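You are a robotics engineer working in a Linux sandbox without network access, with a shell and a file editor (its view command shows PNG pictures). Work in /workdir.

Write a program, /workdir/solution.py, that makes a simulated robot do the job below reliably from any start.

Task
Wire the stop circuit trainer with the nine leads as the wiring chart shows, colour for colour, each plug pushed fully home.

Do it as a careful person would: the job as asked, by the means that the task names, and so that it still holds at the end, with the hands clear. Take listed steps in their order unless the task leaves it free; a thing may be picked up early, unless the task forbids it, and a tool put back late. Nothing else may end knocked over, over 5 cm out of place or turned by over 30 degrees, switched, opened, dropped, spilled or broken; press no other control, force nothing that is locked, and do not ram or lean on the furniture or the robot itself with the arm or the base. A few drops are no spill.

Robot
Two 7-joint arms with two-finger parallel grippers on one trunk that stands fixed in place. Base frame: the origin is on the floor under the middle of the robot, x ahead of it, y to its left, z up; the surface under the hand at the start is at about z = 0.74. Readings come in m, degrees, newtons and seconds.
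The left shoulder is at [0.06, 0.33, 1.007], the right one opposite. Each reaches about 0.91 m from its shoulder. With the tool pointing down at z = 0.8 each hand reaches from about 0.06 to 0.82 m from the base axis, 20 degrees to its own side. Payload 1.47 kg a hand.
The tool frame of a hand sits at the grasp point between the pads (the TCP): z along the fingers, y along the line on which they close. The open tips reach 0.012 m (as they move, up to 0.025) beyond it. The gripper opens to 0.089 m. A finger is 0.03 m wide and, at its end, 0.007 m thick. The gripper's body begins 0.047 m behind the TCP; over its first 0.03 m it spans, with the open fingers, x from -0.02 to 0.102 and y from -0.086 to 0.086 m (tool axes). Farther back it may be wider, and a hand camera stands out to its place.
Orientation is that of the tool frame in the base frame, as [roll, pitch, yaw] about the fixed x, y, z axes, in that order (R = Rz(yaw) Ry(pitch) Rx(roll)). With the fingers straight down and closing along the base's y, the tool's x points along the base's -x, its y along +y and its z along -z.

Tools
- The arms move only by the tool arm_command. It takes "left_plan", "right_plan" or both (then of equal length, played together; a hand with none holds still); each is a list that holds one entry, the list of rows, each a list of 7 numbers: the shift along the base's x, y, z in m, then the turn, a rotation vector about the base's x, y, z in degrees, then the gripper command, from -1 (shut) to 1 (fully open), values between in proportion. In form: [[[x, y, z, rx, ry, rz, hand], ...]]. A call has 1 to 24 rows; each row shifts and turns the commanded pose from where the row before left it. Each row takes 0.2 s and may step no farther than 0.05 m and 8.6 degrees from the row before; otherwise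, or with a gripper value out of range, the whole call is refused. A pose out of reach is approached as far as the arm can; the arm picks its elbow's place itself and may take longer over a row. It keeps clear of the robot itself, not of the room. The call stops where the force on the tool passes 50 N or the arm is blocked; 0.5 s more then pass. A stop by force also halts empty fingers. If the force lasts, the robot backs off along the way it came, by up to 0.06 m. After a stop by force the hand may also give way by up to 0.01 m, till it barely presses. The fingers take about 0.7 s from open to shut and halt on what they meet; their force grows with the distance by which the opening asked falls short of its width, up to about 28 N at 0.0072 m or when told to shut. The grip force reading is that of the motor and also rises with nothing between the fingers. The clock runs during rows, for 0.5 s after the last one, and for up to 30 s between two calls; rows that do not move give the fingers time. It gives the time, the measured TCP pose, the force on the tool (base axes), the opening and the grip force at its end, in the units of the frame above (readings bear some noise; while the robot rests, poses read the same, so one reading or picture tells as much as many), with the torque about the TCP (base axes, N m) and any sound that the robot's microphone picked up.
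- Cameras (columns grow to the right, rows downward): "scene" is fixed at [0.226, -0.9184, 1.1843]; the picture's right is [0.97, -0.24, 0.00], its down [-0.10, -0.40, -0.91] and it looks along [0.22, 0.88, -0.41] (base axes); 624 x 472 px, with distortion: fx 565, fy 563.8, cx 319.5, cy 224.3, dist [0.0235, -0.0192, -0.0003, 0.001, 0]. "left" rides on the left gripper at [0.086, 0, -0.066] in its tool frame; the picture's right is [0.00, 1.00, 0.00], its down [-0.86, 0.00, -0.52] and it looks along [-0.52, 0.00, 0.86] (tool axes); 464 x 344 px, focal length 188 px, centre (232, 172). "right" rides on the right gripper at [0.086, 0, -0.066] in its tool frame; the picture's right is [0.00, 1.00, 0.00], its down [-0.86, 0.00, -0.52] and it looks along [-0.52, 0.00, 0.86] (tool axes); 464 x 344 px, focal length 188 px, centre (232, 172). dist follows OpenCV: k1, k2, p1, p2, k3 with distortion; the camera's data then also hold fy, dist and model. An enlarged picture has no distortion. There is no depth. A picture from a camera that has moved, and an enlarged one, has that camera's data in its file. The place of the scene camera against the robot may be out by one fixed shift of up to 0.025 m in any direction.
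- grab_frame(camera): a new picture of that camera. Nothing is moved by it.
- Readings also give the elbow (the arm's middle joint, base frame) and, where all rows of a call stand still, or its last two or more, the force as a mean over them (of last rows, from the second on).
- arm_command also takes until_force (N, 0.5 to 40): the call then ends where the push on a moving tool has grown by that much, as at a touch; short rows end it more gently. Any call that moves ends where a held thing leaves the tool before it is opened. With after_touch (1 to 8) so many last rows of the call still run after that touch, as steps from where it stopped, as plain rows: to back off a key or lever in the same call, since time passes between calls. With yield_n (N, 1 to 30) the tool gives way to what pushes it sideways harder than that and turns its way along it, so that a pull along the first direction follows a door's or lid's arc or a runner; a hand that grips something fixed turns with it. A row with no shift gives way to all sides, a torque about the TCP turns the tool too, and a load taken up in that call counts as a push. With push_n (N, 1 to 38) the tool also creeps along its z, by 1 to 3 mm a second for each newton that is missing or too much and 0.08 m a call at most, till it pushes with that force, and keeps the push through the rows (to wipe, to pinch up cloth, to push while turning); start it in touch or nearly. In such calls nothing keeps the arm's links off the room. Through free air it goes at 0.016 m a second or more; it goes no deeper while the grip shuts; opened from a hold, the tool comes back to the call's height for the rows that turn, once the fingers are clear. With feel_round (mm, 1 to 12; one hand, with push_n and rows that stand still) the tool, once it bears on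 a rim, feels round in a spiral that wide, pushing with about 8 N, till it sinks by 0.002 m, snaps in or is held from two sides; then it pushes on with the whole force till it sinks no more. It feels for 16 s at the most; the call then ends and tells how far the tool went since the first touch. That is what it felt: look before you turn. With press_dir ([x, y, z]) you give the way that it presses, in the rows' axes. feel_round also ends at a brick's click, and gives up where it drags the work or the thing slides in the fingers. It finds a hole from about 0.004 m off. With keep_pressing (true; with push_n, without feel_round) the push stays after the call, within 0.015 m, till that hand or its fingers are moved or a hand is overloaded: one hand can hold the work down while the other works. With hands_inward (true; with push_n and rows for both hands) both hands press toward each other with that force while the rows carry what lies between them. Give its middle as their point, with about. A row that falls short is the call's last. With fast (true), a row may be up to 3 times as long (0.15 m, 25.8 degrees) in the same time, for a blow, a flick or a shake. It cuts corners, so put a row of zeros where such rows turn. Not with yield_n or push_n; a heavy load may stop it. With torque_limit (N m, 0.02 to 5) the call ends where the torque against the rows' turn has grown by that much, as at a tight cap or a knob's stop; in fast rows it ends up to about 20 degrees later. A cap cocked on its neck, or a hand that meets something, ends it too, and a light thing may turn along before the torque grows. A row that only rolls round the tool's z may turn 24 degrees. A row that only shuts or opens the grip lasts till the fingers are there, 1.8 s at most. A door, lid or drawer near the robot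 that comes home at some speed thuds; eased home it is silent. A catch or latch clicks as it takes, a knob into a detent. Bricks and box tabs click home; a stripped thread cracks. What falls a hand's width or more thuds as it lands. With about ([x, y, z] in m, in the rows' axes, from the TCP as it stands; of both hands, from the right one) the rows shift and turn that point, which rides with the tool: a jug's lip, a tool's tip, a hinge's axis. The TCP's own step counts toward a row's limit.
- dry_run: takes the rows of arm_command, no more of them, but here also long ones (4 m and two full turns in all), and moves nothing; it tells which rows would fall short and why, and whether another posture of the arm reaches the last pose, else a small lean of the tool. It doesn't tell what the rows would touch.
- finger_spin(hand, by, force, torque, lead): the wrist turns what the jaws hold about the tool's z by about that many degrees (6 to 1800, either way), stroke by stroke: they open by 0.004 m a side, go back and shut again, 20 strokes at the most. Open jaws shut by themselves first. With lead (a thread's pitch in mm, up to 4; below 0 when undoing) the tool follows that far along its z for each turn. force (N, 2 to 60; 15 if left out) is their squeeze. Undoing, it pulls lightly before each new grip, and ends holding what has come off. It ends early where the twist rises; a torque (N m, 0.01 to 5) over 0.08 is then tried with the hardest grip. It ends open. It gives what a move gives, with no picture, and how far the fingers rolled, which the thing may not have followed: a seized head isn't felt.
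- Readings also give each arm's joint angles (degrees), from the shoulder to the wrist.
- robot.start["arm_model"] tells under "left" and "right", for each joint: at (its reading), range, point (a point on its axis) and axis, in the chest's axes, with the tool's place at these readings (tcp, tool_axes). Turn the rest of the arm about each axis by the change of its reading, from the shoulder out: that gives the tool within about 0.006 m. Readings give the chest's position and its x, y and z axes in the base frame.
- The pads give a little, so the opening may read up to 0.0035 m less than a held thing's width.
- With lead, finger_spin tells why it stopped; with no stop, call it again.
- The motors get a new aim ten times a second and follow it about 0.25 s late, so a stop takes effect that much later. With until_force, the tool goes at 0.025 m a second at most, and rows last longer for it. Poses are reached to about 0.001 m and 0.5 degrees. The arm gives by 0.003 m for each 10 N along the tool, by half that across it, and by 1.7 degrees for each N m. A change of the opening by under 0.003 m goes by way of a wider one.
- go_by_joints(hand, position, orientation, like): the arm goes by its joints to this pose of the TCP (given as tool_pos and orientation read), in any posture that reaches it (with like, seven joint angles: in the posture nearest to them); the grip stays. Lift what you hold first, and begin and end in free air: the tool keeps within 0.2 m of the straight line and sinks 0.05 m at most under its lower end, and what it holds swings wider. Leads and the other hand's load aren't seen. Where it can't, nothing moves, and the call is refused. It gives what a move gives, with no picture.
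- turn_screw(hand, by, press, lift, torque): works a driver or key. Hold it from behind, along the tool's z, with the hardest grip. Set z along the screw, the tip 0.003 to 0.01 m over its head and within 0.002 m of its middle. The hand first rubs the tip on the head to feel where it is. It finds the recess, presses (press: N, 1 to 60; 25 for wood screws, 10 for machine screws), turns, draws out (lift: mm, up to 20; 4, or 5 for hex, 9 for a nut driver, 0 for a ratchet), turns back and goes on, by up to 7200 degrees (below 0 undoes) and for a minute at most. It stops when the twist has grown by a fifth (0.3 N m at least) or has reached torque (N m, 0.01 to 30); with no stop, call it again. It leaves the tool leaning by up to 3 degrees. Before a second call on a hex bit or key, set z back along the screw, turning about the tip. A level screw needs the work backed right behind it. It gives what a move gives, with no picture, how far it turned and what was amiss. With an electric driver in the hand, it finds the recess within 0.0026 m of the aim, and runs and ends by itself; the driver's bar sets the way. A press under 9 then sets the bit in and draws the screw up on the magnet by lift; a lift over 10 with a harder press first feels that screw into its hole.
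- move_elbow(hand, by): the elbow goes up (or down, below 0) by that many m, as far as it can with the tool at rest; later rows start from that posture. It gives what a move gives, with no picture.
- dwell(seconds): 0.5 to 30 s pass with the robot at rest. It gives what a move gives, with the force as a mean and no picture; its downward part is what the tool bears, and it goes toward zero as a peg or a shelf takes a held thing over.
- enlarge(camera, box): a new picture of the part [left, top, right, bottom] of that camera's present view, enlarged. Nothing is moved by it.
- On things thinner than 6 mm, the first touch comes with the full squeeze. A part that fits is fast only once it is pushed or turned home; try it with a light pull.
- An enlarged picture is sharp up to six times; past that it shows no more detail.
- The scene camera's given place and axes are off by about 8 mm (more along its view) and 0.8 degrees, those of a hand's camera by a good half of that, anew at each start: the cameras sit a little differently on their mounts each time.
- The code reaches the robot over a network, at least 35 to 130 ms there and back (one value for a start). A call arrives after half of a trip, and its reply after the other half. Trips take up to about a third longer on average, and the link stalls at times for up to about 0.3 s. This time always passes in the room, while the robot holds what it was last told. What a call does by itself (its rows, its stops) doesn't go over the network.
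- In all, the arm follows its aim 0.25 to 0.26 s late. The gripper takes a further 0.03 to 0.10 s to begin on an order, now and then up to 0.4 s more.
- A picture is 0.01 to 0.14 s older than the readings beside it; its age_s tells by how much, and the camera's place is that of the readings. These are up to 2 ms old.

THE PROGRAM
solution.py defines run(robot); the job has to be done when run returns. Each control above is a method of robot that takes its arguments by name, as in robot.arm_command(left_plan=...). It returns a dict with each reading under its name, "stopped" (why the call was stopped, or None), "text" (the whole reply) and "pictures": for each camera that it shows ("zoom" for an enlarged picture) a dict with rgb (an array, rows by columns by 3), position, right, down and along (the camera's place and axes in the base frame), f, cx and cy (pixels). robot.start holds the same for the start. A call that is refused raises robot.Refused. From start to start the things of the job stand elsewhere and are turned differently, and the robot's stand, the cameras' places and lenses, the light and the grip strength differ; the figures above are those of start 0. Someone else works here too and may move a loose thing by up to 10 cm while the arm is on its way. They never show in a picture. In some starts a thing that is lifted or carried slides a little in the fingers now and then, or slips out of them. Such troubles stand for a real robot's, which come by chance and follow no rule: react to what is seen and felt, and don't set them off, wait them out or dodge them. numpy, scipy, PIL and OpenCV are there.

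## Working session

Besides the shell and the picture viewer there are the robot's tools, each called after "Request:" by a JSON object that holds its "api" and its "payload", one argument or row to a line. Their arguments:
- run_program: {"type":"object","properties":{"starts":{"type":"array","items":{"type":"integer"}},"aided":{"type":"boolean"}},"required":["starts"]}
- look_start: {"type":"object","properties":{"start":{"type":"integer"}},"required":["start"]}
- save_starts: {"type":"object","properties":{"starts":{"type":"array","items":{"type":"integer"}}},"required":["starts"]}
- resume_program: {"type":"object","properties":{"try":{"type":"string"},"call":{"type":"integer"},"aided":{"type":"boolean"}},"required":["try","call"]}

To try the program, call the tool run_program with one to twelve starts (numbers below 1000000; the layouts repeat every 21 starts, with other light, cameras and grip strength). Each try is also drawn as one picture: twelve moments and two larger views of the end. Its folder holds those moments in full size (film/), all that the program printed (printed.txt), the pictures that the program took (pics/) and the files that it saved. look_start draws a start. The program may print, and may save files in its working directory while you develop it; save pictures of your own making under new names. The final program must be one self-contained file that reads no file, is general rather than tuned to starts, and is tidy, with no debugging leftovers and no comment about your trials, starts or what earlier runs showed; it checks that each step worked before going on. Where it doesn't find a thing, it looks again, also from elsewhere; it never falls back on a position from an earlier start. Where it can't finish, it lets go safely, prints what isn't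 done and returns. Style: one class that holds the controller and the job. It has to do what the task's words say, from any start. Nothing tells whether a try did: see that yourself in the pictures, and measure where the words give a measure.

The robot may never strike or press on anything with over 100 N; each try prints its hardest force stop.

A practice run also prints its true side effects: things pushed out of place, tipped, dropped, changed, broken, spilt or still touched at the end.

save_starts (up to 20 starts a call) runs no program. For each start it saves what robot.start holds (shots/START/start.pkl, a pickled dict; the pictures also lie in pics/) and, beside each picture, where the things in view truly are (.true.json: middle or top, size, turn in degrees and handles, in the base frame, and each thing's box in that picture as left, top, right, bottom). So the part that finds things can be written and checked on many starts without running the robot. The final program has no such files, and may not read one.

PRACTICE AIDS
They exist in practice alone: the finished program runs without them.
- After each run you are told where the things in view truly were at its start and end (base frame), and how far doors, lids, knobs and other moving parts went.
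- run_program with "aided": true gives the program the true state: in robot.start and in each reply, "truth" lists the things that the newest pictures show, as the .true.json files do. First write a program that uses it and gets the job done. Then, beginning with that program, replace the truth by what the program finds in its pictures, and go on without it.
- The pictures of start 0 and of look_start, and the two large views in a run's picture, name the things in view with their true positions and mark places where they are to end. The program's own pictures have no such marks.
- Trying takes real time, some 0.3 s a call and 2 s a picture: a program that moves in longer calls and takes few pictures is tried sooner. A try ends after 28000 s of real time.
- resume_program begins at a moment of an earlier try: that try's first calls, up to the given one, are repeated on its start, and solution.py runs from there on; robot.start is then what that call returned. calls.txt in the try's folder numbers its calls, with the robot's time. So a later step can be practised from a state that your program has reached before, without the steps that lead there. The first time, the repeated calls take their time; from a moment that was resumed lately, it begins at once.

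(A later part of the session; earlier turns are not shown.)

```bash
cd /workdir; sed -n 1,420p dev/see.py
```

```text
from core import *
from scipy.spatial import cKDTree
from types import SimpleNamespace as Record


class See(Core):
    COLOURS = ("yellow", "green", "blue", "red", "black")
    CHROMA = ((0.17, -1.3, 0.42), (-0.75, -0.6, 0.33), (-0.35, 0.62, 0.3), (1.15, -0.12, 0.33))
    PANEL = (-0.150, 0.050, -0.255, 0.165, 0.0347)
    RAIL = (0.099, 0.121, -0.365, 0.275, 0.022)
    TABS = (-0.080, -0.020, -0.276, 0.186, 0.005)
    STOP = (-0.067, -0.033, 0.118, 0.152, 0.052)
    LAMP = (-0.099, -0.073, -0.227, -0.201, 0.042)
    TABLE = (-0.185, 0.33, -0.64, 0.55)
    PROFILE = np.array([(0, 5.3), (0.7, 6), (28, 6), (30, 4.6)]) / 1000
    BARREL, LENGTH, OUTLET, LEAD = 0.030, 0.048, 0.021, 0.395
    TIPS = 0.0255
    CELL = 0.002

    # ------------------------------------------------------------ what a picture shows

    def floor(self, points, margin=0.0):
        """Height of the fixed surface under points."""
        height = np.zeros(np.shape(points)[:-1])
        for x0, x1, y0, y1, top in (self.TABS, self.RAIL, self.PANEL, self.LAMP, self.STOP):
            x, y = points[..., 0], points[..., 1]
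            height = np.where((x > x0 - margin) & (x < x1 + margin) & (y > y0 - margin) & (y < y1 + margin), top, height)
        return height

    @staticmethod
    def corners(x, y, z):
        return np.array(np.meshgrid(x, y, z)).reshape(3, -1).T

    def outline(self, view, points, grow=0):
        """The mask of the points' convex hull in the view."""
        mask = np.zeros(view["rgb"].shape[:2], np.uint8)
        hull = cv2.convexHull((self.project(view, points).clip(-2e4, 2e4) * 16).astype(np.int32))
        cv2.fillConvexPoly(mask, hull, 1, shift=4)
        return (cv2.dilate(mask, np.ones((2 * grow + 1,) * 2, np.uint8)) if grow else mask) > 0

    def backdrop(self, view):
        """For each pixel the point of the fixed scene that it looks at, and whether that is an upright side."""
        eye, axes = self.camera(view)
        rows, columns = view["rgb"].shape[:2]
        u, v = (np.arange(columns) + 0.5 - view["cx"]) / view["f"], (np.arange(rows) + 0.5 - view["cy"]) / view["f"]
        ray = (axes[0, :, None, None] * u + axes[1, :, None, None] * v[:, None] + axes[2, :, None, None]).astype(np.float32)
        inverse = 1 / np.where(np.abs(ray) < 1e-6, 1e-6, ray)
        x, y, z = eye.tolist()
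        far, side = np.where(ray[2] < -0.05, -z * inverse[2], 9), np.zeros((rows, columns), bool)
        for x0, x1, y0, y1, top in (self.RAIL, self.PANEL):
            a, b, c, d = (x0 - x) * inverse[0], (x1 - x) * inverse[0], (y0 - y) * inverse[1], (y1 - y) * inverse[1]
            wall, lid = np.maximum(np.minimum(a, b), np.minimum(c, d)), (top - z) * inverse[2]
            enter = np.maximum(wall, lid)
            hit = (enter < np.minimum(np.maximum(a, b), np.maximum(c, d))) & (enter < far) & (lid > 0)
            far, side = np.where(hit, enter, far), np.where(hit, wall > lid, side)
        return eye.astype(np.float32)[:, None, None] + far * ray, side

    def study(self, view):
        """Add to a view how like each lead colour its pixels are, and what hides them."""
        if "like" in view:
            return view
        rgb = cv2.GaussianBlur(view["rgb"].astype(np.float32), (0, 0), 0.5) + 4
        (x, y, z), side = self.backdrop(view)
        scale = view["f"] / self.camera(view)[0][2]
        spread = lambda mask, m: cv2.dilate(mask.astype(np.uint8), np.ones((2 * int(m * scale + 1) + 1,) * 2, np.uint8)) > 0
        face, rail = ~side & (z > 0.03), ~side & (z > 0.01) & (z < 0.03)
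        hand, pose = np.zeros_like(side), self.to_pose(view["hand"], *view["tool"])
        gap, tips = view["width"] / 2 - 0.0005, self.tips(view["width"])
        for sign in (1, -1):
            for thick, low, high in ((0.008, -0.016, tips + 0.0005), (0.015, -0.03, tips - 0.009), (0.045, -0.045, tips - 0.036)):
                box = self.corners((-0.0155, 0.0155), (sign * gap, sign * (gap + thick)), (low, high))
                hand |= self.outline(view, pose[:3] + box @ self.axes(pose).T, 2)
        hand |= self.outline(view, pose[:3] + self.corners((-0.02, 0.03), (-0.05, 0.05), (-0.047,)) @ self.axes(pose).T, 2)
        a, b = np.log(rgb[..., 0] / rgb[..., 1]), np.log(rgb[..., 2] / rgb[..., 1])
        along = np.array([(a * p + b * q) / (p * p + q * q) for p, q, _ in self.CHROMA])
        nearest = np.argmax(along * np.hypot(*np.array(self.CHROMA, np.float32).T[:2])[:, None, None], 0)
        along[0] -= 0.13 * spread(face & (y > 0.052), 0.001)
        like = [np.clip(0.5 + (along[k] - least) / 0.2, 0, 1) * (nearest == k) for k, (*_, least) in enumerate(self.CHROMA)]
        grey, tinted = rgb.max(2), np.max(like, 0)
        table = (z < 0.001) & (x > self.TABLE[0]) & (x < 0.29) & (y > self.TABLE[2]) & (y < self.TABLE[3])
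        plain = ~hand & (tinted < 0.1)
        murky = spread(side | ((x > self.TABS[0]) & (x < self.TABS[1]) & (y > self.TABS[2] - 0.002) & (y < self.TABS[3] + 0.002) & table), 0.0012)
        murky |= spread(~(table | face | rail), 0.001)
        murky |= rail & (np.hypot(x - 0.11, (y + 0.045) % 0.034 - 0.017) < 0.0045)
        murky |= face & (cv2.remap(self.print, (y - self.PANEL[2]) * 2000, (x - self.PANEL[0]) * 2000, cv2.INTER_NEAREST) > 0)
        floors = [m & plain & ~murky for m in (table, rail, face)]
        levels = [(m.sum() * weight, np.percentile(grey[m], 80) / k if m.any() else 150)
                  for m, k, weight in zip(floors, (1, 0.7, 1.35), (1, 0.1, 1))]
        on_table, _, on_face = (np.float32(level if count > 2000 else max(levels)[1]) for count, level in levels)
        grey = grey / np.where(face, on_face, on_table)
        warmth = cv2.GaussianBlur(a - b, (0, 0), 0.8)
        cold, warm = ((np.median(warmth[m]) - warmth) / 0.16 * k if m.any() else 0 * warmth for m, k in zip(floors, (1, -1)))
        groove = 1 - grey / cv2.morphologyEx(grey, cv2.MORPH_CLOSE, np.ones((2 * int(0.003 * scale + 1) + 1,) * 2, np.uint8))
        dark = np.select([face, rail], [0.5 + (0.75 - grey) * 2, 0.5 * warm.clip(0, 1) + 2 * (0.55 - grey) + 0.5 * groove],
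                         0.8 * cold.clip(-0.3, 1.2) + 1.2 * (0.45 - grey) + 0.8 * groove)
        like.append(np.clip(2 * dark - 0.5, 0, 1) * (1 - cv2.dilate(tinted, np.ones((3, 3), np.uint8))))
        metal = np.where(table & ~murky, cold.clip(0, 1), np.nan)
        hidden = np.where(hand | (x > 0.315) & spread(plain & (warmth < np.median(warmth[table] if table.any() else 0) - 0.08), 0.012), 9, z)
        for k, (x0, x1, y0, y1, top) in ((3, self.STOP), (1, self.LAMP)):
            rim = self.heading(np.arange(0, 360, 30)) * (x1 - x0) / 2 + [(x0 + x1) / 2, (y0 + y1) / 2, 0]
            mask = self.outline(view, np.vstack([rim + [0, 0, top], rim + [0, 0, self.FACE]]))
            hidden[spread(mask, 0.001) & spread((like[k] > 0.1) | (like[4] > 0.1), 0.0005)] = 9
        view.update(like=np.array(like, np.float32), hidden=hidden.astype(np.float32), murky=murky, face=face,
                    grey=grey, metal=metal.astype(np.float32), scale=scale, eye=self.camera(view)[0], lens=self.matrix(view))
        return view

    def learn_print(self, views):
        """Map the dark print on the panel, which is not to be taken for the black lead."""
        self.print, layers = np.zeros((400, 840), np.uint8), []
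        for view in (self.study(dict(v)) for v in views):
            shown = np.where((view["hidden"] < 1) & (view["like"][1:4].max(0) < 0.3), view["grey"], np.nan)
            layer = self.flatten(view, shown.astype(np.float32), self.FACE, self.PANEL[::2], self.print.shape, 0.0005)
            layers.append(np.where(layer > 0, layer, np.nan))
        grey = np.nanmedian(layers + [np.ones(self.print.shape)], 0)
        dark = grey < 0.8 * cv2.morphologyEx(grey, cv2.MORPH_CLOSE, np.ones((45, 45), np.uint8))
        self.print = cv2.dilate(dark.astype(np.uint8), cv2.getStructuringElement(cv2.MORPH_ELLIPSE, (5, 5)))

    def tips(self, width):
        """How far the finger tips reach beyond the TCP."""
        return float(np.interp(width, (0.025, 0.04, 0.06, 0.089), (self.TIPS, 0.0245, 0.0215, 0.0128)))

    def read(self, view, image, points, outside=0.0):
        """Values of an image of the view at points of the room."""
        p = points.reshape(-1, 3) @ view["lens"][:, :3].T + view["lens"][:, 3]
        u = np.pad((p[:, :2] / np.maximum(p[:, 2:], 1e-3)).astype(np.float32), ((0, -len(p) % 64), (0, 0)))
        values = cv2.remap(image, u.reshape(-1, 64, 2), None, cv2.INTER_LINEAR, borderValue=outside)
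        return values.ravel()[:len(p)].reshape(points.shape[:-1])

    def evidence(self, view, colour, points):
        """How like the colour the view is at points, and whether it can tell."""
        key = "blind", colour
        if key not in view:
            blind = np.delete(view["like"][:4], [colour] * (colour < 4), 0).max(0)
            view[key] = np.maximum(blind, view["murky"] if colour == 4 else view["like"][4] * ~view["murky"])
        sure = (self.read(view, view["hidden"], points, 9.0) < points[..., 2] + 0.002) & (self.read(view, view[key], points) < 0.5)
        return self.read(view, view["like"][colour], points), sure

    # ------------------------------------------------------------ the leads in space

    def carve(self, views, low, high, top=0.11):
        """Count for each cell of a box the views that show each colour there, and those that show none."""
        low = np.r_[np.maximum(low[:2], (-0.22, -0.65)), 0.0015]
        shape = (np.r_[np.minimum(high[:2], (0.37, 0.55)), top] - low) / self.CELL
        votes = np.zeros(np.ceil(shape[[2, 0, 1]]).astype(int), np.int32)
        for view in map(self.study, views):
            grow = np.ones((2 * int(0.0006 * view["scale"] + 0.6) + 1,) * 2, np.uint8)
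            hits = np.array([cv2.dilate((like > 0.5).astype(np.uint8), grow) for like in view["like"]], np.int32)
            hits[4] &= ~view["murky"]
            coloured = hits[:4].any(0)
            code = (hits << 4 * np.arange(5, dtype=np.int32)[:, None, None]).sum(0, np.int32)
            code += (~coloured & (hits[4] == 0)) * np.int32(1 << 20)
            code += (~coloured & (hits[4] == 0) & ~view["murky"]) * np.int32(1 << 24)
            rays = np.linalg.solve(view["lens"][:, :3], self.corners((0, 464), (0, 344), (1,)).T).T
            for k, plane in enumerate(votes):
                z = low[2] + k * self.CELL
                seen = (view["eye"] + rays * ((z - view["eye"][2]) / np.minimum(rays[:, 2:], -0.1)) - low)[:, :2] / self.CELL
                (i0, j0), (i1, j1) = seen.min(0).clip(0, plane.shape).astype(int), seen.max(0).clip(0, plane.shape).astype(int)
                if i1 > i0 and j1 > j0:
                    if z < 0.06:
                        shown = code * (view["hidden"] < z + 0.0005)
                    level = [[0, self.CELL, low[0] + i0 * self.CELL], [self.CELL, 0, low[1] + j0 * self.CELL], [0, 0, z], [0, 0, 1]]
                    plane[i0:i1, j0:j1] += cv2.warpPerspective(shown, view["lens"] @ level, (j1 - j0, i1 - i0),
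                                                               flags=cv2.INTER_NEAREST | cv2.WARP_INVERSE_MAP)
        scene = Record(views=views, low=low, votes=votes, points=[], plugs=[])
        cells = np.argwhere((votes & 0xEEEEE) > 0)
        points = low + cells[:, [1, 2, 0]] * self.CELL
        for colour in range(5):
            hits, misses = self.tally(votes[tuple(cells.T)], colour)
            there = (hits >= 2 + 4 * misses) & (points[:, 2] > self.floor(points, -0.001))
            if colour == 4:
                there &= (hits >= 3) & (points[:, 2] > self.floor(points, 0.002) + 0.0012)
                there[there] = cKDTree(np.vstack(scene.points + [[9, 9, 9]])).query(points[there], distance_upper_bound=0.0035)[0] > 1
            scene.points.append(points[there])
        return scene

    @staticmethod
    def tally(votes, colour):
        return (votes >> 4 * colour) & 15, (votes >> (24 if colour == 4 else 20)) & 15

    def poll(self, scene, colour, points):
        """The views for and against the colour at points."""
        cells = np.round((points - scene.low) / self.CELL).astype(int)[..., [2, 0, 1]]
        inside = ((cells >= 0) & (cells < scene.votes.shape)).all(-1)
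        votes = scene.votes[tuple(np.moveaxis(cells * inside[..., None], -1, 0))]
        return self.tally(votes * inside, colour)

    def across(self, axis):
        """Two directions square to the axis and to each other, the first one level."""
        first = self.unit(np.cross(axis + [1e-6, 0, 0], [0, 0, 1]))
        return first, np.cross(first, axis)

    def contour(self, eye, rear, axis):
        """Points and normals of a barrel's outline as seen from eye."""
        side = self.unit(np.cross(axis, rear - eye))
        sides = np.repeat([side, -side], 8, 0)
        points = [rear + np.tile(np.linspace(0.002, 0.027, 8), 2)[:, None] * axis + 0.006 * sides]
        normals = [sides]
        for end, angles in ((0, -np.radians([25, 50, 70, 90, 110, 130, 155])), (self.BARREL, np.radians([20, 40, 60, 120, 140, 160]))):
            normal = np.outer(np.cos(angles), side) + np.outer(np.sin(angles), np.cross(self.unit(rear + end * axis - eye), side))
            radial = normal - np.outer(normal @ axis, axis)
            s, r = self.PROFILE[np.argmax(np.c_[normal @ axis, np.linalg.norm(radial, axis=1)] @ self.PROFILE.T, 1)].T
            points.append(rear + s[:, None] * axis + r[:, None] * self.unit(radial))
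            normals.append(normal)
        return np.vstack(points), np.vstack(normals)

    def fit_barrel(self, views, colour, rear, axis, bands=(0.004, 0.003, 0.002, 0.002), prior=None):
        """Fit a barrel's outline to the edges in the views; gives its pose and how well it is borne out."""
        first, prior = np.r_[rear + 0.015 * axis, axis], np.diag([0.05] * 3 + [0.001] * 3) if prior is None else prior
        for band in bands:
            rows, offsets, tested, centre = [np.zeros((0, 6))], [[]], 0, rear + 0.015 * axis
            for view in views:
                points, normals = self.contour(view["eye"], rear, axis)
                like, sure = self.evidence(view, colour, points[:, None] + normals[:, None] * np.linspace(-band, band, 13)[:, None])
                sure = sure[:, 3:].all(1)
                like = np.maximum.accumulate(like[:, ::-1], 1)[:, ::-1]
                good = sure & (like[:, 0] > 0.7) & (like[:, -1] < 0.35)
                tested += sure.sum()
                offsets.append((np.trapezoid(like, dx=band / 6) - band)[good])
                rows.append(np.c_[normals, normals * ((points - centre) @ axis)[:, None]][good])
            rows, offsets, step = np.vstack(rows), np.concatenate(offsets), np.zeros(6)
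            if len(offsets) < 6:
                return rear, axis, 0.0, 0
            hold = np.vstack([prior, np.r_[0, 0, 0, axis]])
            pull = np.r_[prior @ (first - np.r_[centre, axis]), 0]
            for _ in range(3):
                weight = 1 / np.sqrt(1 + ((offsets - rows @ step) / (0.2 * band)) ** 2)
                step = np.linalg.lstsq(np.vstack([rows * weight[:, None], hold]), np.r_[offsets * weight, pull], rcond=None)[0]
            axis = self.unit(axis + step[3:])
            rear = centre + step[:3] - 0.015 * axis
        borne = (np.abs(offsets - rows @ step) < 0.0009).sum()
        return rear, axis, borne / max(tested, 1), borne

    def support(self, views, colour, points):
        """Mean likeness to the colour at points, over the views that can tell."""
        like, sure = np.moveaxis(np.array([self.evidence(v, colour, points) for v in views]), 1, 0)
        return ((like * sure).sum(0) + 0.1) / (sure.sum(0) + 0.3)

    def complete_plug(self, views, colour, rear, axis):
        """Tell a barrel's pin end by its outlet and its pin."""
        options = []
        for rear, axis in ((rear, axis), (rear + self.BARREL * axis, -axis)):
            first, second = self.across(axis)
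            angles = np.radians(np.arange(0, 360, 10))[:, None]
            ways = np.cos(angles) * first + np.sin(angles) * second
            r, s = np.mgrid[0.008:0.0141:0.002, -0.0018:0.002:0.0018].reshape(2, -1)[..., None]
            points = rear + (self.OUTLET + s) * axis + r * ways[:, None]
            outlet = (self.support(views, colour, points) * (points[..., 2] > self.floor(points) - 0.001)).mean(1)
            beside = self.support(views, colour, rear + (self.OUTLET + 3 * s[::3]) * axis + r[::3] * ways[:, None])
            beside += self.support(views, colour, rear + (self.OUTLET - 3 * s[::3]) * axis + r[::3] * ways[:, None])
            outlet -= 0.2 * beside.mean(1)
            marks = []
            for view in views:
                side = self.unit(np.cross(axis, rear - view["eye"]))
                points = rear + np.linspace(0.035, 0.045, 6)[:, None, None] * axis + np.linspace(-0.0035, 0.0035, 11)[:, None] * side
                like, sure = self.evidence(view, colour, points)
                grey = np.log(self.read(view, view["grey"], points, 1.0))
                ridge = np.abs(grey - np.linspace(grey[:, 0], grey[:, -1], 11).T)[:, 2:-2].mean(1).clip(0, 0.25)
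                metal = self.read(view, view["metal"], points)
                metal = 0.25 * (metal[:, 4:7].mean(1) - metal[:, [0, -1]].min(1)).clip(0, 1)
                marks += list(np.where(np.isnan(metal), ridge, (ridge + 2 * metal) / 3)[(sure & (like < 0.5) | (colour == 4) & sure).all(1)])
            pin = (sum(marks) + 0.2) / (len(marks) + 2)
            tip = rear + self.LENGTH * axis
            score = outlet.max() + 2.5 * pin - (tip[2] < self.floor(tip, -0.002) - 0.002 and axis[2] > -0.93)
            near = np.exp((outlet - outlet.max()) / 0.04) * (ways @ ways[outlet.argmax()] > 0.7)
            options.append(Record(colour=colour, rear=rear, axis=axis, outlet=self.unit(near @ ways), score=score, stub=outlet.max(), pin=pin))
        worse, plug = sorted(options, key=lambda p: p.score)
        plug.margin, plug.centre = plug.score - worse.score, plug.rear + 0.015 * plug.axis
        return plug

    def showing(self, views, point):
        return [v for v in views if self.read(v, v["hidden"], point[None], 9.0)[0] < point[2] + 0.008]

    def find_plugs(self, scene, colours=range(5)):
        """Find the barrels among the carved cells and fit a plug to each."""
        k = np.arange(90) + 0.5
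        axes = self.heading(k * 137.508) * np.sqrt(1 - (k / 90) ** 2)[:, None] + np.outer(k / 90, [0, 0, 1])
        axes = np.vstack([self.heading(np.arange(0, 180, 12.0)), axes[10:], [0, 0, 1]])
        first, second = self.across(axes)
        s, a, b = np.array([(s, a, b) for s in (-0.012, -0.006, 0, 0.006, 0.012)
                            for a, b in ((0.004, 0), (-0.004, 0), (0, 0.004), (0, -0.004))]).T[..., None]
        body = s * axes[:, None] + a * first[:, None] + b * second[:, None]
        for colour in colours:
            points = scene.points[colour]
            points = points[points[:, 2] > self.floor(points) + 0.003]
            points = points[np.round((points - scene.low) / self.CELL).sum(1) % 2 == 0]

            def filled(p):
                hits, misses = self.poll(scene, colour, p)
                return np.where(hits >= 1 + 4 * misses, np.minimum(0.5 + 0.25 * hits, 1), 0.4 * (misses == 0))

            points = points[filled(points[:, None] + 0.0037 * np.vstack([np.eye(3), -np.eye(3)])).mean(1) > 0.8][:3000]
            if not len(points):
                continue
            fill = np.concatenate([filled(points[i:i + 200, None, None] + body).mean(2) for i in range(0, len(points), 200)])
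            score, best = fill.max(1), fill.argmax(1)
            score = score + 0.02 * (np.abs(points[:, 2] - self.floor(points) - 0.006) < 0.002) * (best < 15)
            for _ in range(30):
                k = score.argmax()
                if score[k] < 0.78:
                    break
                views, axis = self.showing(scene.views, points[k]), axes[best[k]]
                rear, axis, quality, borne = self.fit_barrel(views, colour, points[k] - 0.015 * axis, axis)
                score[np.linalg.norm(points - points[k], axis=1) < 0.0055] = 0
                centre = rear + 0.015 * axis
                rivals = [p for p in scene.plugs if p.colour == colour and self.apart(centre, p.rear, p.axis, self.BARREL) < 0.0102]
                if quality < 0.42 or borne < 18 or centre[2] < self.floor(centre, -0.003) + 0.002 or any(p.quality > quality for p in rivals):
                    continue
                plug = self.complete_plug(views, colour, rear, axis)
                plug.quality, plug.borne = quality, borne
                scene.plugs = [p for p in scene.plugs if not any(p is r for r in rivals)] + [plug]
                if quality > 0.6:
                    score[self.apart(points, plug.rear, plug.axis, self.BARREL) < 0.009] = 0
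        return scene.plugs

    @staticmethod
    def apart(points, start, axis, length):
        """Distance of points from a straight piece."""
        offset = points - start
        return np.linalg.norm(offset - np.clip(offset @ axis, 0, length)[..., None] * axis, axis=-1)

    def trace(self, scene, plug, ends):
        """Follow the cable from a plug; gives the doubt and the path to each of the other plugs, and last to nowhere."""
        step, tree = 0.005, cKDTree(np.vstack([scene.points[plug.colour], [9, 9, 9]]))
        bends = np.radians([0] + [10] * 6 + [24] * 10)
        rolls = np.r_[0, np.arange(6) / 6, np.arange(10) / 10] * 2 * np.pi
        paths, ways = (plug.rear + self.OUTLET * plug.axis + 0.012 * plug.outlet)[None, None], plug.outlet[None]
        costs, found = np.zeros(1), [(np.inf, None)] * (len(ends) + 1)
        for k in range(1, 80):
            first, second = self.across(ways)
            new = (np.cos(bends)[:, None] * ways[:, None] + np.sin(bends)[:, None] * (
                np.cos(rolls)[:, None] * first[:, None] + np.sin(rolls)[:, None] * second[:, None])).reshape(-1, 3)
            points = np.repeat(paths[:, -1], len(bends), 0) + step * new
            off = (tree.query(points, distance_upper_bound=0.005)[0].clip(0.0012, 0.005) - 0.0012) / 0.0038
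            hits, misses = self.poll(scene, plug.colour, points)
            cost = off * np.where(misses > hits + 1, 2.0, 0.8)
            cost += 3 * (points[:, 2] < self.floor(points, -0.002) - 0.001) * (points[:, 0] > self.TABLE[0])
            cost += (costs[:, None] + 0.45 * (bends / bends[-1]) ** 2).ravel()
            if k > 6:
                back = np.linalg.norm(points.reshape(len(paths), 1, -1, 3)[:, :, :1] - paths[:, :-4, None], axis=3).min(1)
                cost += 0.6 * np.repeat(back[:, 0] < 0.005, len(bends))
            order = np.argsort(cost)
            cells = np.c_[np.round(points[order] / 0.005), np.round(new[order] * 1.5)] @ 1000.0 ** np.arange(-3, 3)
            keep = order[np.sort(np.unique(cells, return_index=True)[1])[:200]]
            paths, ways, costs = np.concatenate([paths[keep // len(bends)], points[keep, None]], 1), new[keep], cost[keep]
            length = k * step + 0.024
            for n, end in enumerate(ends if length > 0.35 else ()):
                miss = np.linalg.norm(paths[:, -1] - end.rear - self.OUTLET * end.axis - 0.012 * end.outlet, axis=1)
                doubt = costs + (miss / 0.007) ** 2 + 3 * (1 + ways @ end.outlet) + ((length - self.LEAD) / 0.012) ** 2
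                if doubt.min() < found[n][0]:
                    found[n] = doubt.min(), paths[doubt.argmin()]
            if k == 70:
                found[-1] = costs[0] + 18, paths[0]
        return np.array([doubt for doubt, _ in found]), [path for _, path in found]

    def edges(self, eye, rear, axis):
        """Points and normals of what shows of a held plug: barrel's ends, pin, and the hole in its rear."""
        points, normals = (a[[5, 7, 13, 15, *range(16, 29)]] for a in self.contour(eye, rear, axis))
        side = self.unit(np.cross(axis, rear - eye))
        onward = self.unit(axis - (axis @ self.unit(rear + self.LENGTH * axis - eye)) * self.unit(rear + self.LENGTH * axis - eye))
        flanks = np.repeat([side, -side], 3, 0)
        pin = rear + np.tile([0.0405, 0.0425, 0.0445], 2)[:, None] * axis + 0.0019 * flanks
        ahead = self.unit(np.cross(np.cross(axis, onward), axis))
        tip = rear + self.LENGTH * axis + 0.001 * ahead + np.outer([-0.0003, 0.0003], side)
        spokes = self.heading(np.arange(0, 360, 45.0))[:, :2] @ [side, ahead]
        return np.vstack([points, pin, tip, rear + 0.002 * spokes]), np.vstack([normals, flanks, onward, onward, spokes])

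    def gauge(self, views, rear, axis, anchor):
        """Fit a held plug to the edges in its hand's pictures, in tool axes; gives its pose and how clear that is.

        The anchor (s, normal, level) is a plane that the point s of its axis is known to lie in."""
        mount, (s, normal, level) = self.mount[views[0]["hand"]], anchor
        eye, axes = self.EYE + mount[:3] @ self.EYE_AXES, Rotation.from_rotvec(mount[3:6]).as_matrix() @ self.EYE_AXES
        images = [np.log(cv2.GaussianBlur(v["rgb"].astype(np.float32), (0, 0), 0.7) + 10) for v in views]
        sideways, sight = np.array([0.0, 1.0, 0.0]), rear + s * axis - eye
        slide, hinge = self.unit(np.cross(normal, sideways)), eye + sight * (level - eye @ normal) / (sight @ normal)
        for reach, *ranges in ((0.0007, (0.012, 49), (25, 51), (0, 1), (0, 1)), (0.0006, (0.0012, 7), (2.4, 7), (0.002, 9), (3, 7)),
                               (0.0004, (0.0005, 7), (1, 7), (0.0005, 7), (1, 7))):
            along, pitch, aside, skew = np.array(np.meshgrid(*(np.linspace(-r, r, n) for r, n in ranges))).reshape(4, -1, 1)
            turns = Rotation.from_rotvec(pitch * sideways + skew * np.cross(sideways, axis), degrees=True)
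            hinges = hinge + along * slide + aside * sideways
            points, normals = self.edges(eye, hinge - s * axis, axis)
            probes = points - hinge + np.array([-reach, reach])[:, None, None] * normals
            seen = ((turns.as_matrix() @ probes.reshape(-1, 3).T).swapaxes(1, 2) + (hinges - eye)[:, None]) @ axes.T
            score = 0
            for view, image in zip(views, images):
                pixels = (view["f"] * seen[..., :2] / seen[..., 2:] + (view["cx"] - 0.5, view["cy"] - 0.5)).astype(np.float32)
                inside, outside = np.split(cv2.remap(image, pixels, None, cv2.INTER_LINEAR, borderMode=cv2.BORDER_REPLICATE), 2, 1)
                steps = np.abs(outside - inside).max(2)
                steps[:, -8:] = (outside - inside)[:, -8:].max(2).clip(0)
                score = score + (steps / (steps + 0.2)).mean(1) / len(views)
            weight = np.exp((score - score.max()) / 0.002)
            hinge, axis = weight @ hinges / weight.sum(), self.unit(weight @ turns.apply(axis))
        return hinge - s * axis, axis, score.max()
```

```bash
cd /workdir; sed -n 1,400p dev/job.py
```

```text
from see import *


class Job(See):
    WIRING = (("green", "D", "H"), ("green", "C", "G"), ("yellow", "B", "F"), ("yellow", "A", "E"),
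              ("black", "P", "OUT"), ("blue", "R", "N"), ("blue", "M", "V-"), ("red", "K", "IN"), ("red", "J", "V+"))
    UP = np.array([0.0, 0.0, 1.0])
    ZONES = (-0.33, -0.03, 0.27)
    HOVER = 0.16
    TILT, PIVOT, LAST = 52, 0.005, 81
    TRIES = 90

    def start(self):
        self.seated, self.failures, self.bystanders, self.spot, self.stalls = {}, [], [], np.zeros(3), 0
        self.random = np.random.default_rng(0)

    # ------------------------------------------------------------ looking round

    def nearest_hand(self, point):
        """The hand that sees a place best; the working one unless the other is much nearer."""
        far = {h: np.linalg.norm((self.arms[h]["point"][0] - point)[:2]) for h in self.HANDS}
        return min(self.HANDS, key=lambda h: max(far[h], 0.5) - 0.09 * (h == self.working))

    def survey(self, colours, centres):
        """A coarse model of the leads round some places of the bench."""
        views, centres = [], np.array(centres) + self.random.uniform(-0.05, 0.05, 3) * (self.stalls > 0) * [1, 1, 0]
        for centre in sorted(centres, key=lambda c: c[1], reverse=self.working == "left"):
            views += self.inspect(self.nearest_hand(centre), centre, 0.58)
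        return self.model_of(views, colours, centres.min(0) - 0.29, centres.max(0) + 0.29)

    def close_up(self, hand, colour, point, span=0.2):
        """A fine model of what lies round a point."""
        views = self.inspect(hand, point, span)
        return self.model_of(views, [colour], point - 0.42 * span, point + 0.42 * span)

    def model_of(self, views, colours, low, high):
        scene = self.carve(views, low, high)
        scene.plugs = [p for p in self.find_plugs(scene, colours) if not self.socket_of(p.centre)]
        scene.all = np.vstack(scene.points)
        scene.colours = np.concatenate([np.full(len(p), k) for k, p in enumerate(scene.points)])
        self.show(scene)
        return scene

    def socket_of(self, point):
        return next((n for n in self.seated if np.linalg.norm(point - self.sockets[n] - 0.015 * self.UP) < 0.014), None)

    def burial(self, scene, colour, path):
        """About how many cables of other colours lie across a cable's path."""
        theirs, own = scene.all[scene.colours != colour], scene.points[colour]
        path = np.linspace(path[:-1], path[1:], 2, endpoint=False).swapaxes(0, 1).reshape(-1, 3)
        columns = (cKDTree(p[:, :2]).query_ball_point(path[:, :2], r) for p, r in ((theirs, 0.002), (own, 0.005)))
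        over = np.zeros(len(path))
        for k, (above, below) in enumerate(zip(*columns)):
            heights = own[below, 2][np.abs(own[below, 2] - path[k, 2]) < 0.008]
            if len(above) >= 4:
                over[k] = np.clip((theirs[above, 2].mean() - np.mean([path[k, 2], *heights])) / 0.003, 0, 1)
        runs, n = ndimage.label(ndimage.binary_closing(over > 0, np.ones(3)))
        return sum(min(1.0, over[runs == k + 1].sum() / 1.5) for k in range(n))

    # ------------------------------------------------------------ grips

    def solid(self, points, margin=0.0):
        """Height of what is fixed under points, with the plugs that are in their sockets."""
        height = self.floor(points, margin)
        for name in self.seated:
            near = np.linalg.norm((points - self.sockets[name])[..., :2], axis=-1) < 0.007 + margin
            height = np.where(near, self.FACE + self.BARREL + 0.003, height)
        return height

    def lowest_tips(self, pose, opening, margin=0.0015):
        """How low the finger tips can come at this pose without touching what is fixed."""
        u, v = np.mgrid[-0.015:0.0151:0.005, -1:1.01:0.125].reshape(2, -1)
        shapes = [(np.c_[u, v * (opening / 2 + thick)], rise) for thick, rise in ((0.007, 0), (0.01, 0.004), (0.013, 0.008), (0.045, 0.036))]
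        shapes.append((np.mgrid[-0.02:0.103:0.01, -0.086:0.087:0.01].reshape(2, -1).T, 0.069))
        points, rises = np.vstack([p for p, _ in shapes]), np.concatenate([np.full(len(p), rise) for p, rise in shapes])
        return (self.solid(pose[:3] + points @ self.axes(pose)[:, :2].T, margin) - rises).max()

    def crowding(self, points, pose, opening, between):
        """About how many millimetres of cable are in the fingers' way; between weighs what lies between them."""
        u, v, h = ((points - pose[:3]) @ self.axes(pose) * [1, 1, -1] + [0, 0, self.TIPS]).T
        v = np.abs(v) - opening / 2
        weight = np.select([(v < -0.001) & (h > 0), (v < 0.0075) & (h > 0), (v < 0.0135) & (h > 1.3 * (v - 0.007)) & (h > 0),
                            (v < 0.03) & (h > 0.036)], [between, 1, 0.4, 0.05])
        weight = weight * np.clip((0.017 - np.abs(u)) / 0.003, 0, 1) * np.where(h > 0.02, 0.4, 1)
        return weight.sum() / 5

    def mistrust(self, point):
        """A cost for taking hold where that has failed lately."""
        return 7 * sum(np.linalg.norm(point - p) < 0.015 for p in self.failures[-12:])

    def plug_grips(self, scene, plug):
        """Ways to take a plug by its rear with the fingers pointing down."""
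        near = np.linalg.norm((scene.all - plug.rear)[:, :2], axis=1) < 0.05
        points, own = scene.all[near], scene.colours[near] == plug.colour
        raised = points - np.outer(np.clip(points[:, 2] - plug.centre[2], -0.006, 0.012), self.UP) * 0.7
        outlet = plug.rear + self.OUTLET * plug.axis
        itself = (self.apart(raised, plug.rear, plug.axis, self.BARREL) < np.where(own, 0.0092, 0.0075)) | \
            own & (self.apart(raised, outlet, plug.outlet, 0.016) < 0.0055)
        points, grips = points[~itself], []
        if plug.axis[2] < -0.94:
            ways = [(plug.rear + 0.006 * plug.axis, self.bearing(plug.outlet) + turn, 0.018, plug.rear[2] - 0.013, 0.005, cost)
                    for turn, cost in ((90, 0), (-90, 0), (60, 1), (120, 1), (-60, 1), (-120, 1), (180, 4), (0, 4))]
        elif plug.axis[2] < 0.3:
            level, side = self.unit(plug.axis * [1, 1, 0]), self.across(plug.axis)[0]
            steep = np.clip(-plug.axis[2] / 0.7, 0, 1)
            middle = plug.rear + 0.0075 * plug.axis
            ways = [(middle - 0.0075 * level + shift * side, self.bearing(-plug.axis), opening, middle[2] - 0.003 - 0.002 * steep, 0.001,
                     (0.019 - opening) * 500 + abs(shift) * 800 + 10 * max(0, plug.axis[2]))
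                    for opening, shift in ((0.019, 0), (0.016, 0), (0.016, 0.001), (0.016, -0.001))]
        else:
            ways = []
        for point, yaw, opening, wanted, spare, cost in ways:
            pose = np.r_[point[:2], 0, yaw, 0, 0]
            tips = max(wanted, self.lowest_tips(pose, opening) + 0.0003)
            pose[2] = tips + self.TIPS
            if tips < wanted + spare:
                cost += self.crowding(points, pose, opening, 0.7) + self.mistrust(plug.centre) + 10 * max(0, 0.2 - plug.margin)
                grips.append(Record(pose=pose, opening=opening, plug=plug, colour=plug.colour, point=plug.centre, cost=cost))
        return grips

    def cable_grips(self, scene, colour, marks):
        """Ways to take a cable at marks: a point, the way on from its plug, and the length back to that plug."""
        grips = []
        for mark, way, slack in marks:
            near = np.linalg.norm((scene.all - mark)[:, :2], axis=1) < 0.04
            points, own = scene.all[near], scene.colours[near] == colour
            piece = points[own & (np.linalg.norm((points - mark) * [1, 1, 0.7], axis=1) < 0.006)]
            if len(piece) < 4 or abs(way[2]) > 0.7:
                continue
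            point = piece.mean(0)
            point -= (point - mark) @ way * way
            offset = points - point - np.outer((points - point) @ way, way)
            itself = own & (np.linalg.norm(offset * [1, 1, 0.5], axis=1) < 0.0045)
            for opening in (0.016, 0.011):
                pose = np.r_[point[:2], 0, self.bearing(way), 0, 0]
                lowest = self.lowest_tips(pose, opening) + 0.0004
                tips = max(point[2] - 0.006, lowest)
                pose[2] = tips + self.TIPS
                if tips < point[2] - 0.0025 or tips < self.floor(point) + 0.0005:
                    cost = self.crowding(points[~itself], pose, opening, np.where(own[~itself], 0.4, 1)) + self.mistrust(point)
                    cost += 300 * (0.016 - opening) + 1.5 * (tips == lowest) + 3 * abs(way[2]) + 45 * abs(slack - 0.04)
                    grips += [Record(pose=pose + [0, 0, 0, turn, 0, 0], opening=opening, plug=None, colour=colour, point=point,
                                     mark=(mark, way, slack), turn=turn, cost=cost) for turn in (0, 180)]
        return grips

    def marks_on(self, path, backward=False):
        """Marks along a traced cable, for a plug at its start or at its end."""
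        marks = []
        for k in range(3, len(path) - 3, 2):
            way, length = self.unit(path[k + 2] - path[k - 2]), 0.012 + 0.005 * k
            mark = (path[k], -way, self.LEAD - length) if backward else (path[k], way, length)
            marks += [mark] * (0.025 < mark[2] < 0.27)
        return marks

    def loose_marks(self, scene, colour, known):
        """Marks on stretches of cable of the colour that lie apart from the known paths."""
        points, marks = scene.points[colour], []
        if len(points):
            tree = cKDTree(points)
            _, first = np.unique(np.round(points / 0.02), axis=0, return_index=True)
            for point in points[first][cKDTree(np.vstack([[9, 9, 9], *known])).query(points[first])[0] > 0.02]:
                piece = points[tree.query_ball_point(point, 0.018)]
                if len(piece) > 25:
                    sizes, ways = np.linalg.eigh(np.cov(piece.T))
                    marks += [(piece.mean(0), ways[:, 2], 0.19)] * bool(sizes[2] > 8 * sizes[1])
        return marks

    def best_grip(self, grips, socket):
        """The best of the grips with the hand for it; a plug's hand has to reach the socket too."""
        grips, found = sorted(grips, key=lambda g: g.cost)[:24], []
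        for hand in self.HANDS if grips else ():
            strain = self.plan(hand, np.array([[np.r_[g.pose[:2], self.HOVER, g.pose[3:]], g.pose] for g in grips]), False)[1]
            for grip, s in zip(grips, strain):
                there = self.service[hand, socket]
                if s < 0.9 and (there < 0.9 or not grip.plug):
                    cost = grip.cost + 3 * s + 2 * min(there, 1.5) + 0.5 * (hand != self.working)
                    found.append(Record(**{**vars(grip), "cost": cost}, hand=hand, socket=socket))
        return min(found, key=lambda g: g.cost, default=None)

    def rate_hands(self):
        """How awkward each socket is for each hand."""
        self.service = {
            (hand, name): self.postures(hand, np.array([np.r_[place[:2], z, yaw, 0, 0] for yaw in (90, -90) for z in (0.09, 0.2)]), False)[1].max()
            for hand in self.HANDS for name, place in self.sockets.items()}

    def refine(self, guess):
        """Look closely at what a grip is to take; gives the best grip there, or None."""
        scene = self.close_up(guess.hand, guess.colour, guess.point)
        if guess.plug:
            plugs = [p for p in scene.plugs if np.linalg.norm(p.centre - guess.point) < 0.014 and p.quality > 0.55]
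            grips = [g for p in sorted(plugs, key=lambda p: -p.quality)[:1] for g in self.plug_grips(scene, p)]
        else:
            grips = self.cable_grips(scene, guess.colour, [m for m in guess.marks if np.linalg.norm(m[0] - guess.point) < 0.045])
        grip = self.best_grip(grips, guess.socket)
        self.note("refined", self.told(grip))
        return grip

    def descend(self, hand, grip):
        """Bring the open fingers down round the thing; false if something stops them."""
        lifted = lambda z: grip.pose + np.r_[z * self.UP, 0, 0, 0]
        self.engage(hand)
        (q,), (strain,) = self.plan(hand, np.array([[lifted(self.HOVER - grip.pose[2]), grip.pose]]))
        if strain >= 1 or not self.reach(hand, lifted(self.HOVER - grip.pose[2]), q):
            self.note("unreachable", strain)
            return False
        self.move(hand, opening=grip.opening)
        if self.move(hand, lifted(0.045), step=0.03, rest=1) and self.move(hand, lifted(0.003), step=0.004, until_force=3):
            for share in (0.8, 0.7):
                miss = grip.pose[:3] - self.pose(hand)[:3]
                if np.abs(miss).max() > 0.0005 and not self.reading["stopped"]:
                    self.move(hand, self.aimed(hand) + np.r_[miss * (share, share, 1), 0, 0, 0], step=0.0015, until_force=3)
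        self.note("descended", self.pose(hand) - grip.pose, self.force(hand), bool(self.reading["stopped"]))
        return self.pose(hand)[2] - grip.pose[2] < (0.0012 if grip.plug else 0.003)

    def take(self, hand, grip):
        """Take hold of a plug or a cable and lift it a little; gives how it is held, or None."""
        plug, held = grip.plug, Record(colour=grip.colour, widths=(0.0105, 0.0135) if grip.plug else (0.0012, 0.0048))
        pull = 25 if plug and plug.axis[2] < -0.94 else 8
        if self.descend(hand, grip):
            self.move(hand, opening=0.0)
            self.note("closed", self.width(hand))
            if plug:
                pose = self.pose(hand)
                held.rear, held.outlet = (plug.rear - pose[:3]) @ self.axes(pose) * [1, 0, 1], plug.outlet @ self.axes(pose)
                held.axis = self.unit(plug.axis @ self.axes(pose) * [1, 0, 1])
                held.anchor = self.PIVOT, self.UP, (held.rear + self.PIVOT * held.axis)[2]
            if self.holding(hand, held) and self.rise(hand, 0.03, step=0.005, until_force=pull) and self.holding(hand, held):
                return held
            self.note("not taken", self.width(hand), self.force(hand), self.reading["stopped"])
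        self.let_go(hand, max(grip.opening, self.width(hand) + 0.005))
        return None

    def let_go(self, hand, opening=0.024):
        """Open the fingers and draw them up."""
        self.move(hand, opening=opening)
        self.rise(hand, 0.035, step=0.01)
        self.rise(hand, max(0, self.HOVER - self.pose(hand)[2]), step=0.03, opening=self.SPAN)

    def rise(self, hand, by, **options):
        return self.move(hand, self.aimed(hand) + np.r_[by * self.UP, 0, 0, 0], **options)

    def holding(self, hand, held):
        return held.widths[0] < self.width(hand) < held.widths[1]

    # ------------------------------------------------------------ turning a plug upright

    def stations(self, scene, near):
        """Places on the panel's walls where a pin can bear, the best first."""
        x0, x1, y0, y1, _ = self.PANEL
        places = [((x, y, 0), yaw) for y in np.arange(y0 + 0.02, y1 - 0.01, 0.02) for x, yaw in ((x1, 0), (x0, 180))]
        places += [((x, y, 0), yaw) for x in np.arange(x0 + 0.02, x1 - 0.01, 0.02) for y, yaw in ((y1, 90), (y0, -90))]
        points, found = scene.all[scene.all[:, 2] > 0.012], []
        for place, yaw in places:
            out = self.heading(yaw)
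            u, v, z = ((points - place) @ np.array([out, np.cross(self.UP, out), self.UP]).T).T
            swept = (np.abs(v) < 0.022) & (u < 0.065) & (z > 0.012 + 0.45 * u.clip(0) - 1.2 * u.clip(None, 0)) | \
                (np.abs(v) < 0.09) & (u > -0.14) & (u < 0.1) & (z > 0.085)
            far = max(np.linalg.norm((place + 0.03 * out - p)[:2]) for p in near)
            seen = len(self.showing(scene.views, place + 0.01 * out + 0.02 * self.UP))
            cost = swept.sum() / 15 + 10 * far + 150 * max(0, far - 0.26) + 2 * max(0, 3 - seen) + (1, 0, 3)[abs(yaw) // 90]
            cost += 3 * (self.floor(place - 0.03 * out, 0.02) > 0.045)
            found.append(Record(place=np.array(place), yaw=yaw, cost=cost))
        return sorted(found, key=lambda s: s.cost)

    def pivot_path(self, held, station):
        """Poses that bear the pin on a wall and swing the hand over it till the plug hangs along the fingers."""
        pitch, out = np.degrees(np.arctan2(held.axis[2], -held.axis[0])), self.heading(station.yaw)
        first, poses = np.clip(self.TILT - pitch, 0, 55), []
        for turned in np.linspace(pitch, self.LAST, 10):
            slope = np.radians(min(first + turned, 84 + turned / 15))
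            pose = np.r_[0, 0, 0, station.yaw, np.degrees(slope) - turned, 0]
            tip = station.place + 0.0019 * out + (0.02 + 0.004 * turned / 90) * self.UP
            lever = (self.LENGTH - self.PIVOT) * (np.cos(slope) * out + np.sin(slope) * self.UP)
            pose[:3] = tip + lever - self.axes(pose) @ (held.rear + self.PIVOT * held.axis)
            poses.append(pose)
        clear = poses[0] + np.r_[0.007 * out, 0, 0, 0]
        return np.array([np.r_[clear[:2], self.HOVER, clear[3:]], clear] + poses)

    def upright(self, held):
        return -0.38 < held.axis[0] < 0.3 and held.axis[2] > 0.9

    @staticmethod
    def swing(held, axis):
        """Note that the held plug has turned between the pads."""
        angle = np.arctan2(axis[0], axis[2]) - np.arctan2(held.axis[0], held.axis[2])
        held.axis, held.outlet = axis, Rotation.from_rotvec([0, angle, 0]).apply(held.outlet)

    def pivot(self, hand, held, station):
        """Turn the held plug in the fingers; the hand is over the station."""
        path = self.pivot_path(held, station)
        self.move(hand, path[1] + np.r_[0.03 * self.UP, 0, 0, 0], step=0.03)
        done = self.move(hand, path[1], step=0.005, until_force=4) and self.move(hand, path[2:], step=0.004, until_force=14)
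        pose = self.pose(hand)
        self.note("pivoted", done, self.force(hand), self.width(hand))
        if done:
            out, turn = self.heading(station.yaw), self.axes(pose)
            held.anchor = 0.044, out @ turn, out @ (station.place - pose[:3]) + 0.0019
            axis = self.heading(180 - self.LAST)[[0, 2, 1]]
            held.rear = held.rear + self.PIVOT * (held.axis - axis)
            self.swing(held, axis)
        self.move(hand, self.aimed(hand) + np.r_[0.003 * self.heading(station.yaw) + 0.03 * self.UP, 0, 0, 0], step=0.015)
        self.rise(hand, self.HOVER - self.pose(hand)[2], step=0.025)
        return done and self.holding(hand, held)

    # ------------------------------------------------------------ plugging in

    def carry_pose(self, held, tip, yaw):
        """The pose that holds the plug upright with its tip at a point."""
        pose = np.r_[0, 0, 0, yaw, np.degrees(np.arctan2(-held.axis[0], held.axis[2])), 0]
        pose[:3] = tip - self.axes(pose) @ (held.rear + self.LENGTH * held.axis)
        return pose

    def point_of(self, hand, held, s=See.LENGTH):
        """Where a point of the held plug's axis is; the tip, unless told otherwise."""
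        pose = self.pose(hand)
        return pose[:3] + self.axes(pose) @ (held.rear + s * held.axis)

    def check_hold(self, held):
        """Work out from its pictures how the plug sits in the fingers; false if it can't be plugged in so."""
        rear, axis, clear = self.gauge(held.views, held.rear, held.axis, held.anchor)
        pose = self.to_pose(held.views[-1]["hand"], *held.views[-1]["tool"])
        barrel = pose[:3] + (rear + np.linspace(0.01, 0.026, 5)[:, None] * axis) @ self.axes(pose).T
        likes = [self.read(held.views[-1], like, barrel).mean() for like in held.views[-1]["like"][:4]] + [0.3]
        self.note("hold", (rear * 1000).round(1), "angle", np.degrees(np.arcsin(axis[:2])).round(1),
                  "tip", ((rear + self.LENGTH * axis) * 1000).round(1), round(clear, 2), np.round(likes, 1))
        held.rear = rear
        self.swing(held, axis)
        return clear > 0.42 and np.argmax(likes) == held.colour and self.upright(held)

    def hover(self, hand, held, socket, yaw):
        """Take pictures of the held plug from three places near its socket; gives the cable that lies round the socket."""
        place, held.views = self.sockets[socket], []
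        for ahead, aside in ((0.045, 0.022), (0.045, -0.022), (0.022, 0)):
            tip = place + ahead * self.heading(yaw) + aside * self.heading(yaw + 90) + 0.045 * self.UP
            self.move(hand, self.carry_pose(held, tip, yaw), step=0.02, rest=2)
            held.views.append(self.look(hand, self.point_of(hand, held, 0.027), 0.135))
        scene = self.carve(held.views, place - 0.03, place + 0.03, self.FACE + 0.014)
        offsets = [(points - place)[:, :2] for points in scene.points]
        cover = np.vstack([o[np.linalg.norm(o, axis=1) < limit] for o, limit in zip(offsets, [0.007] * 4 + [0.011])])
        self.note("cover", len(cover), [len(o) for o in offsets], held.views[0].get("call"))
        return np.vstack(offsets), cover

    def touch(self, hand, held, point, yaw):
        """Set the pin down on the panel, which tells how long the held plug stands out; gives the correction, or None."""
        height = self.point_of(hand, held)[2] - self.FACE
        self.move(hand, [self.carry_pose(held, point + z * self.UP, yaw) for z in (max(height, 0.009), 0.009)], step=0.02, rest=1)
        if self.move(hand, self.carry_pose(held, point - 0.01 * self.UP, yaw), step=0.0013, until_force=2) or not self.holding(hand, held):
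            return None
        pose, early = self.pose(hand), self.point_of(hand, held)[2] - self.FACE
        self.note("touch", self.point_of(hand, held) - point, self.force(hand))
        self.rise(hand, 0.004, step=0.004)
        held.anchor = self.LENGTH, self.axes(pose)[2], self.FACE - pose[2]
        return early if self.check_hold(held) else None

    def sweep(self, hand, held, socket, yaw, cable, cover, before):
        """Push the cable that covers a socket aside with the pin; gives the way it was pushed."""
        place, options = self.sockets[socket], []
        empty = np.array([p for n, p in self.sockets.items() if n not in self.seated and n != socket] + [[9, 9, 9]])
        near = cable[np.linalg.norm(cable, axis=1) < 0.016]
        run = np.linalg.eigh(np.cov(near.T))[1][:, 1]
        for way in self.heading(np.arange(0, 360, 22.5)):
            line = place + np.arange(-0.016, 0.046, 0.002)[:, None] * way
            blocked = np.flatnonzero(self.solid(line[8:], 0.008) > self.FACE + 0.001)
            length = min(0.03 + 0.007 * len(before), 0.002 * np.r_[blocked, 99][0] - 0.002)
            for back in (0.006, 0.011, 0.016):
                start, end = place - back * way, place + length * way
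                cost = (np.linalg.norm(cable - start[:2], axis=1) < 0.004).sum() + 6 * np.mean(cover @ way[:2] < -back)
                cost += 4 * abs(run @ way[:2]) - 300 * cover.mean(0) @ way[:2] + 100 * back - 200 * length
                cost += 20 * (self.solid(start, 0.008) > self.FACE + 0.001) + 1.5 * sum(way @ b > 0.5 for b in before)
                cost += 2 * (np.linalg.norm(empty - end, axis=1).min() < 0.02) + way[0]
                options.append((cost, start, end, way))
        _, start, end, way = min(options, key=lambda option: option[0])
        self.note("sweep", start - place, end - place)
        if self.touch(hand, held, start, yaw) is not None:
            self.trim(hand, held, start + 0.0012 * self.UP)
            self.move(hand, self.aimed(hand) + np.r_[end - start, 0, 0, 0], step=0.004, until_force=3)
            self.move(hand, self.aimed(hand) - np.r_[0.006 * way, 0, 0, 0])
        self.rise(hand, self.FACE + 0.045 - self.point_of(hand, held)[2], step=0.015)
        return way

    def trim(self, hand, held, tip):
        """Bring the pin's tip to a point by small steps, as the arm's joints stick a little."""
        for k in range(4):
            miss = tip - self.point_of(hand, held)
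            if np.linalg.norm(miss[:2]) < 0.0005 + 0.0001 * k and abs(miss[2]) < 0.0008:
                break
            self.move(hand, self.aimed(hand) + np.r_[miss * (0.7 if k else 1), 0, 0, 0], step=0.004)

    def insert(self, hand, held, socket, yaw):
        """Clear the socket, feel the pin's height on its rim, then push the pin in; true once it is well in."""
        place, sweeps = self.sockets[socket], []
        while True:
            cable, cover = self.hover(hand, held, socket, yaw)
            if not self.holding(hand, held) or not self.check_hold(held):
                return False
            if len(cover) < 5 or len(sweeps) == 4:
                break
            sweeps.append(self.sweep(hand, held, socket, yaw, cable, cover, sweeps))
        side = self.heading(yaw + 90) * np.sign(held.outlet[1] + 1e-6)
        for rim in (place + 0.006 * side, place - 0.006 * side):
```

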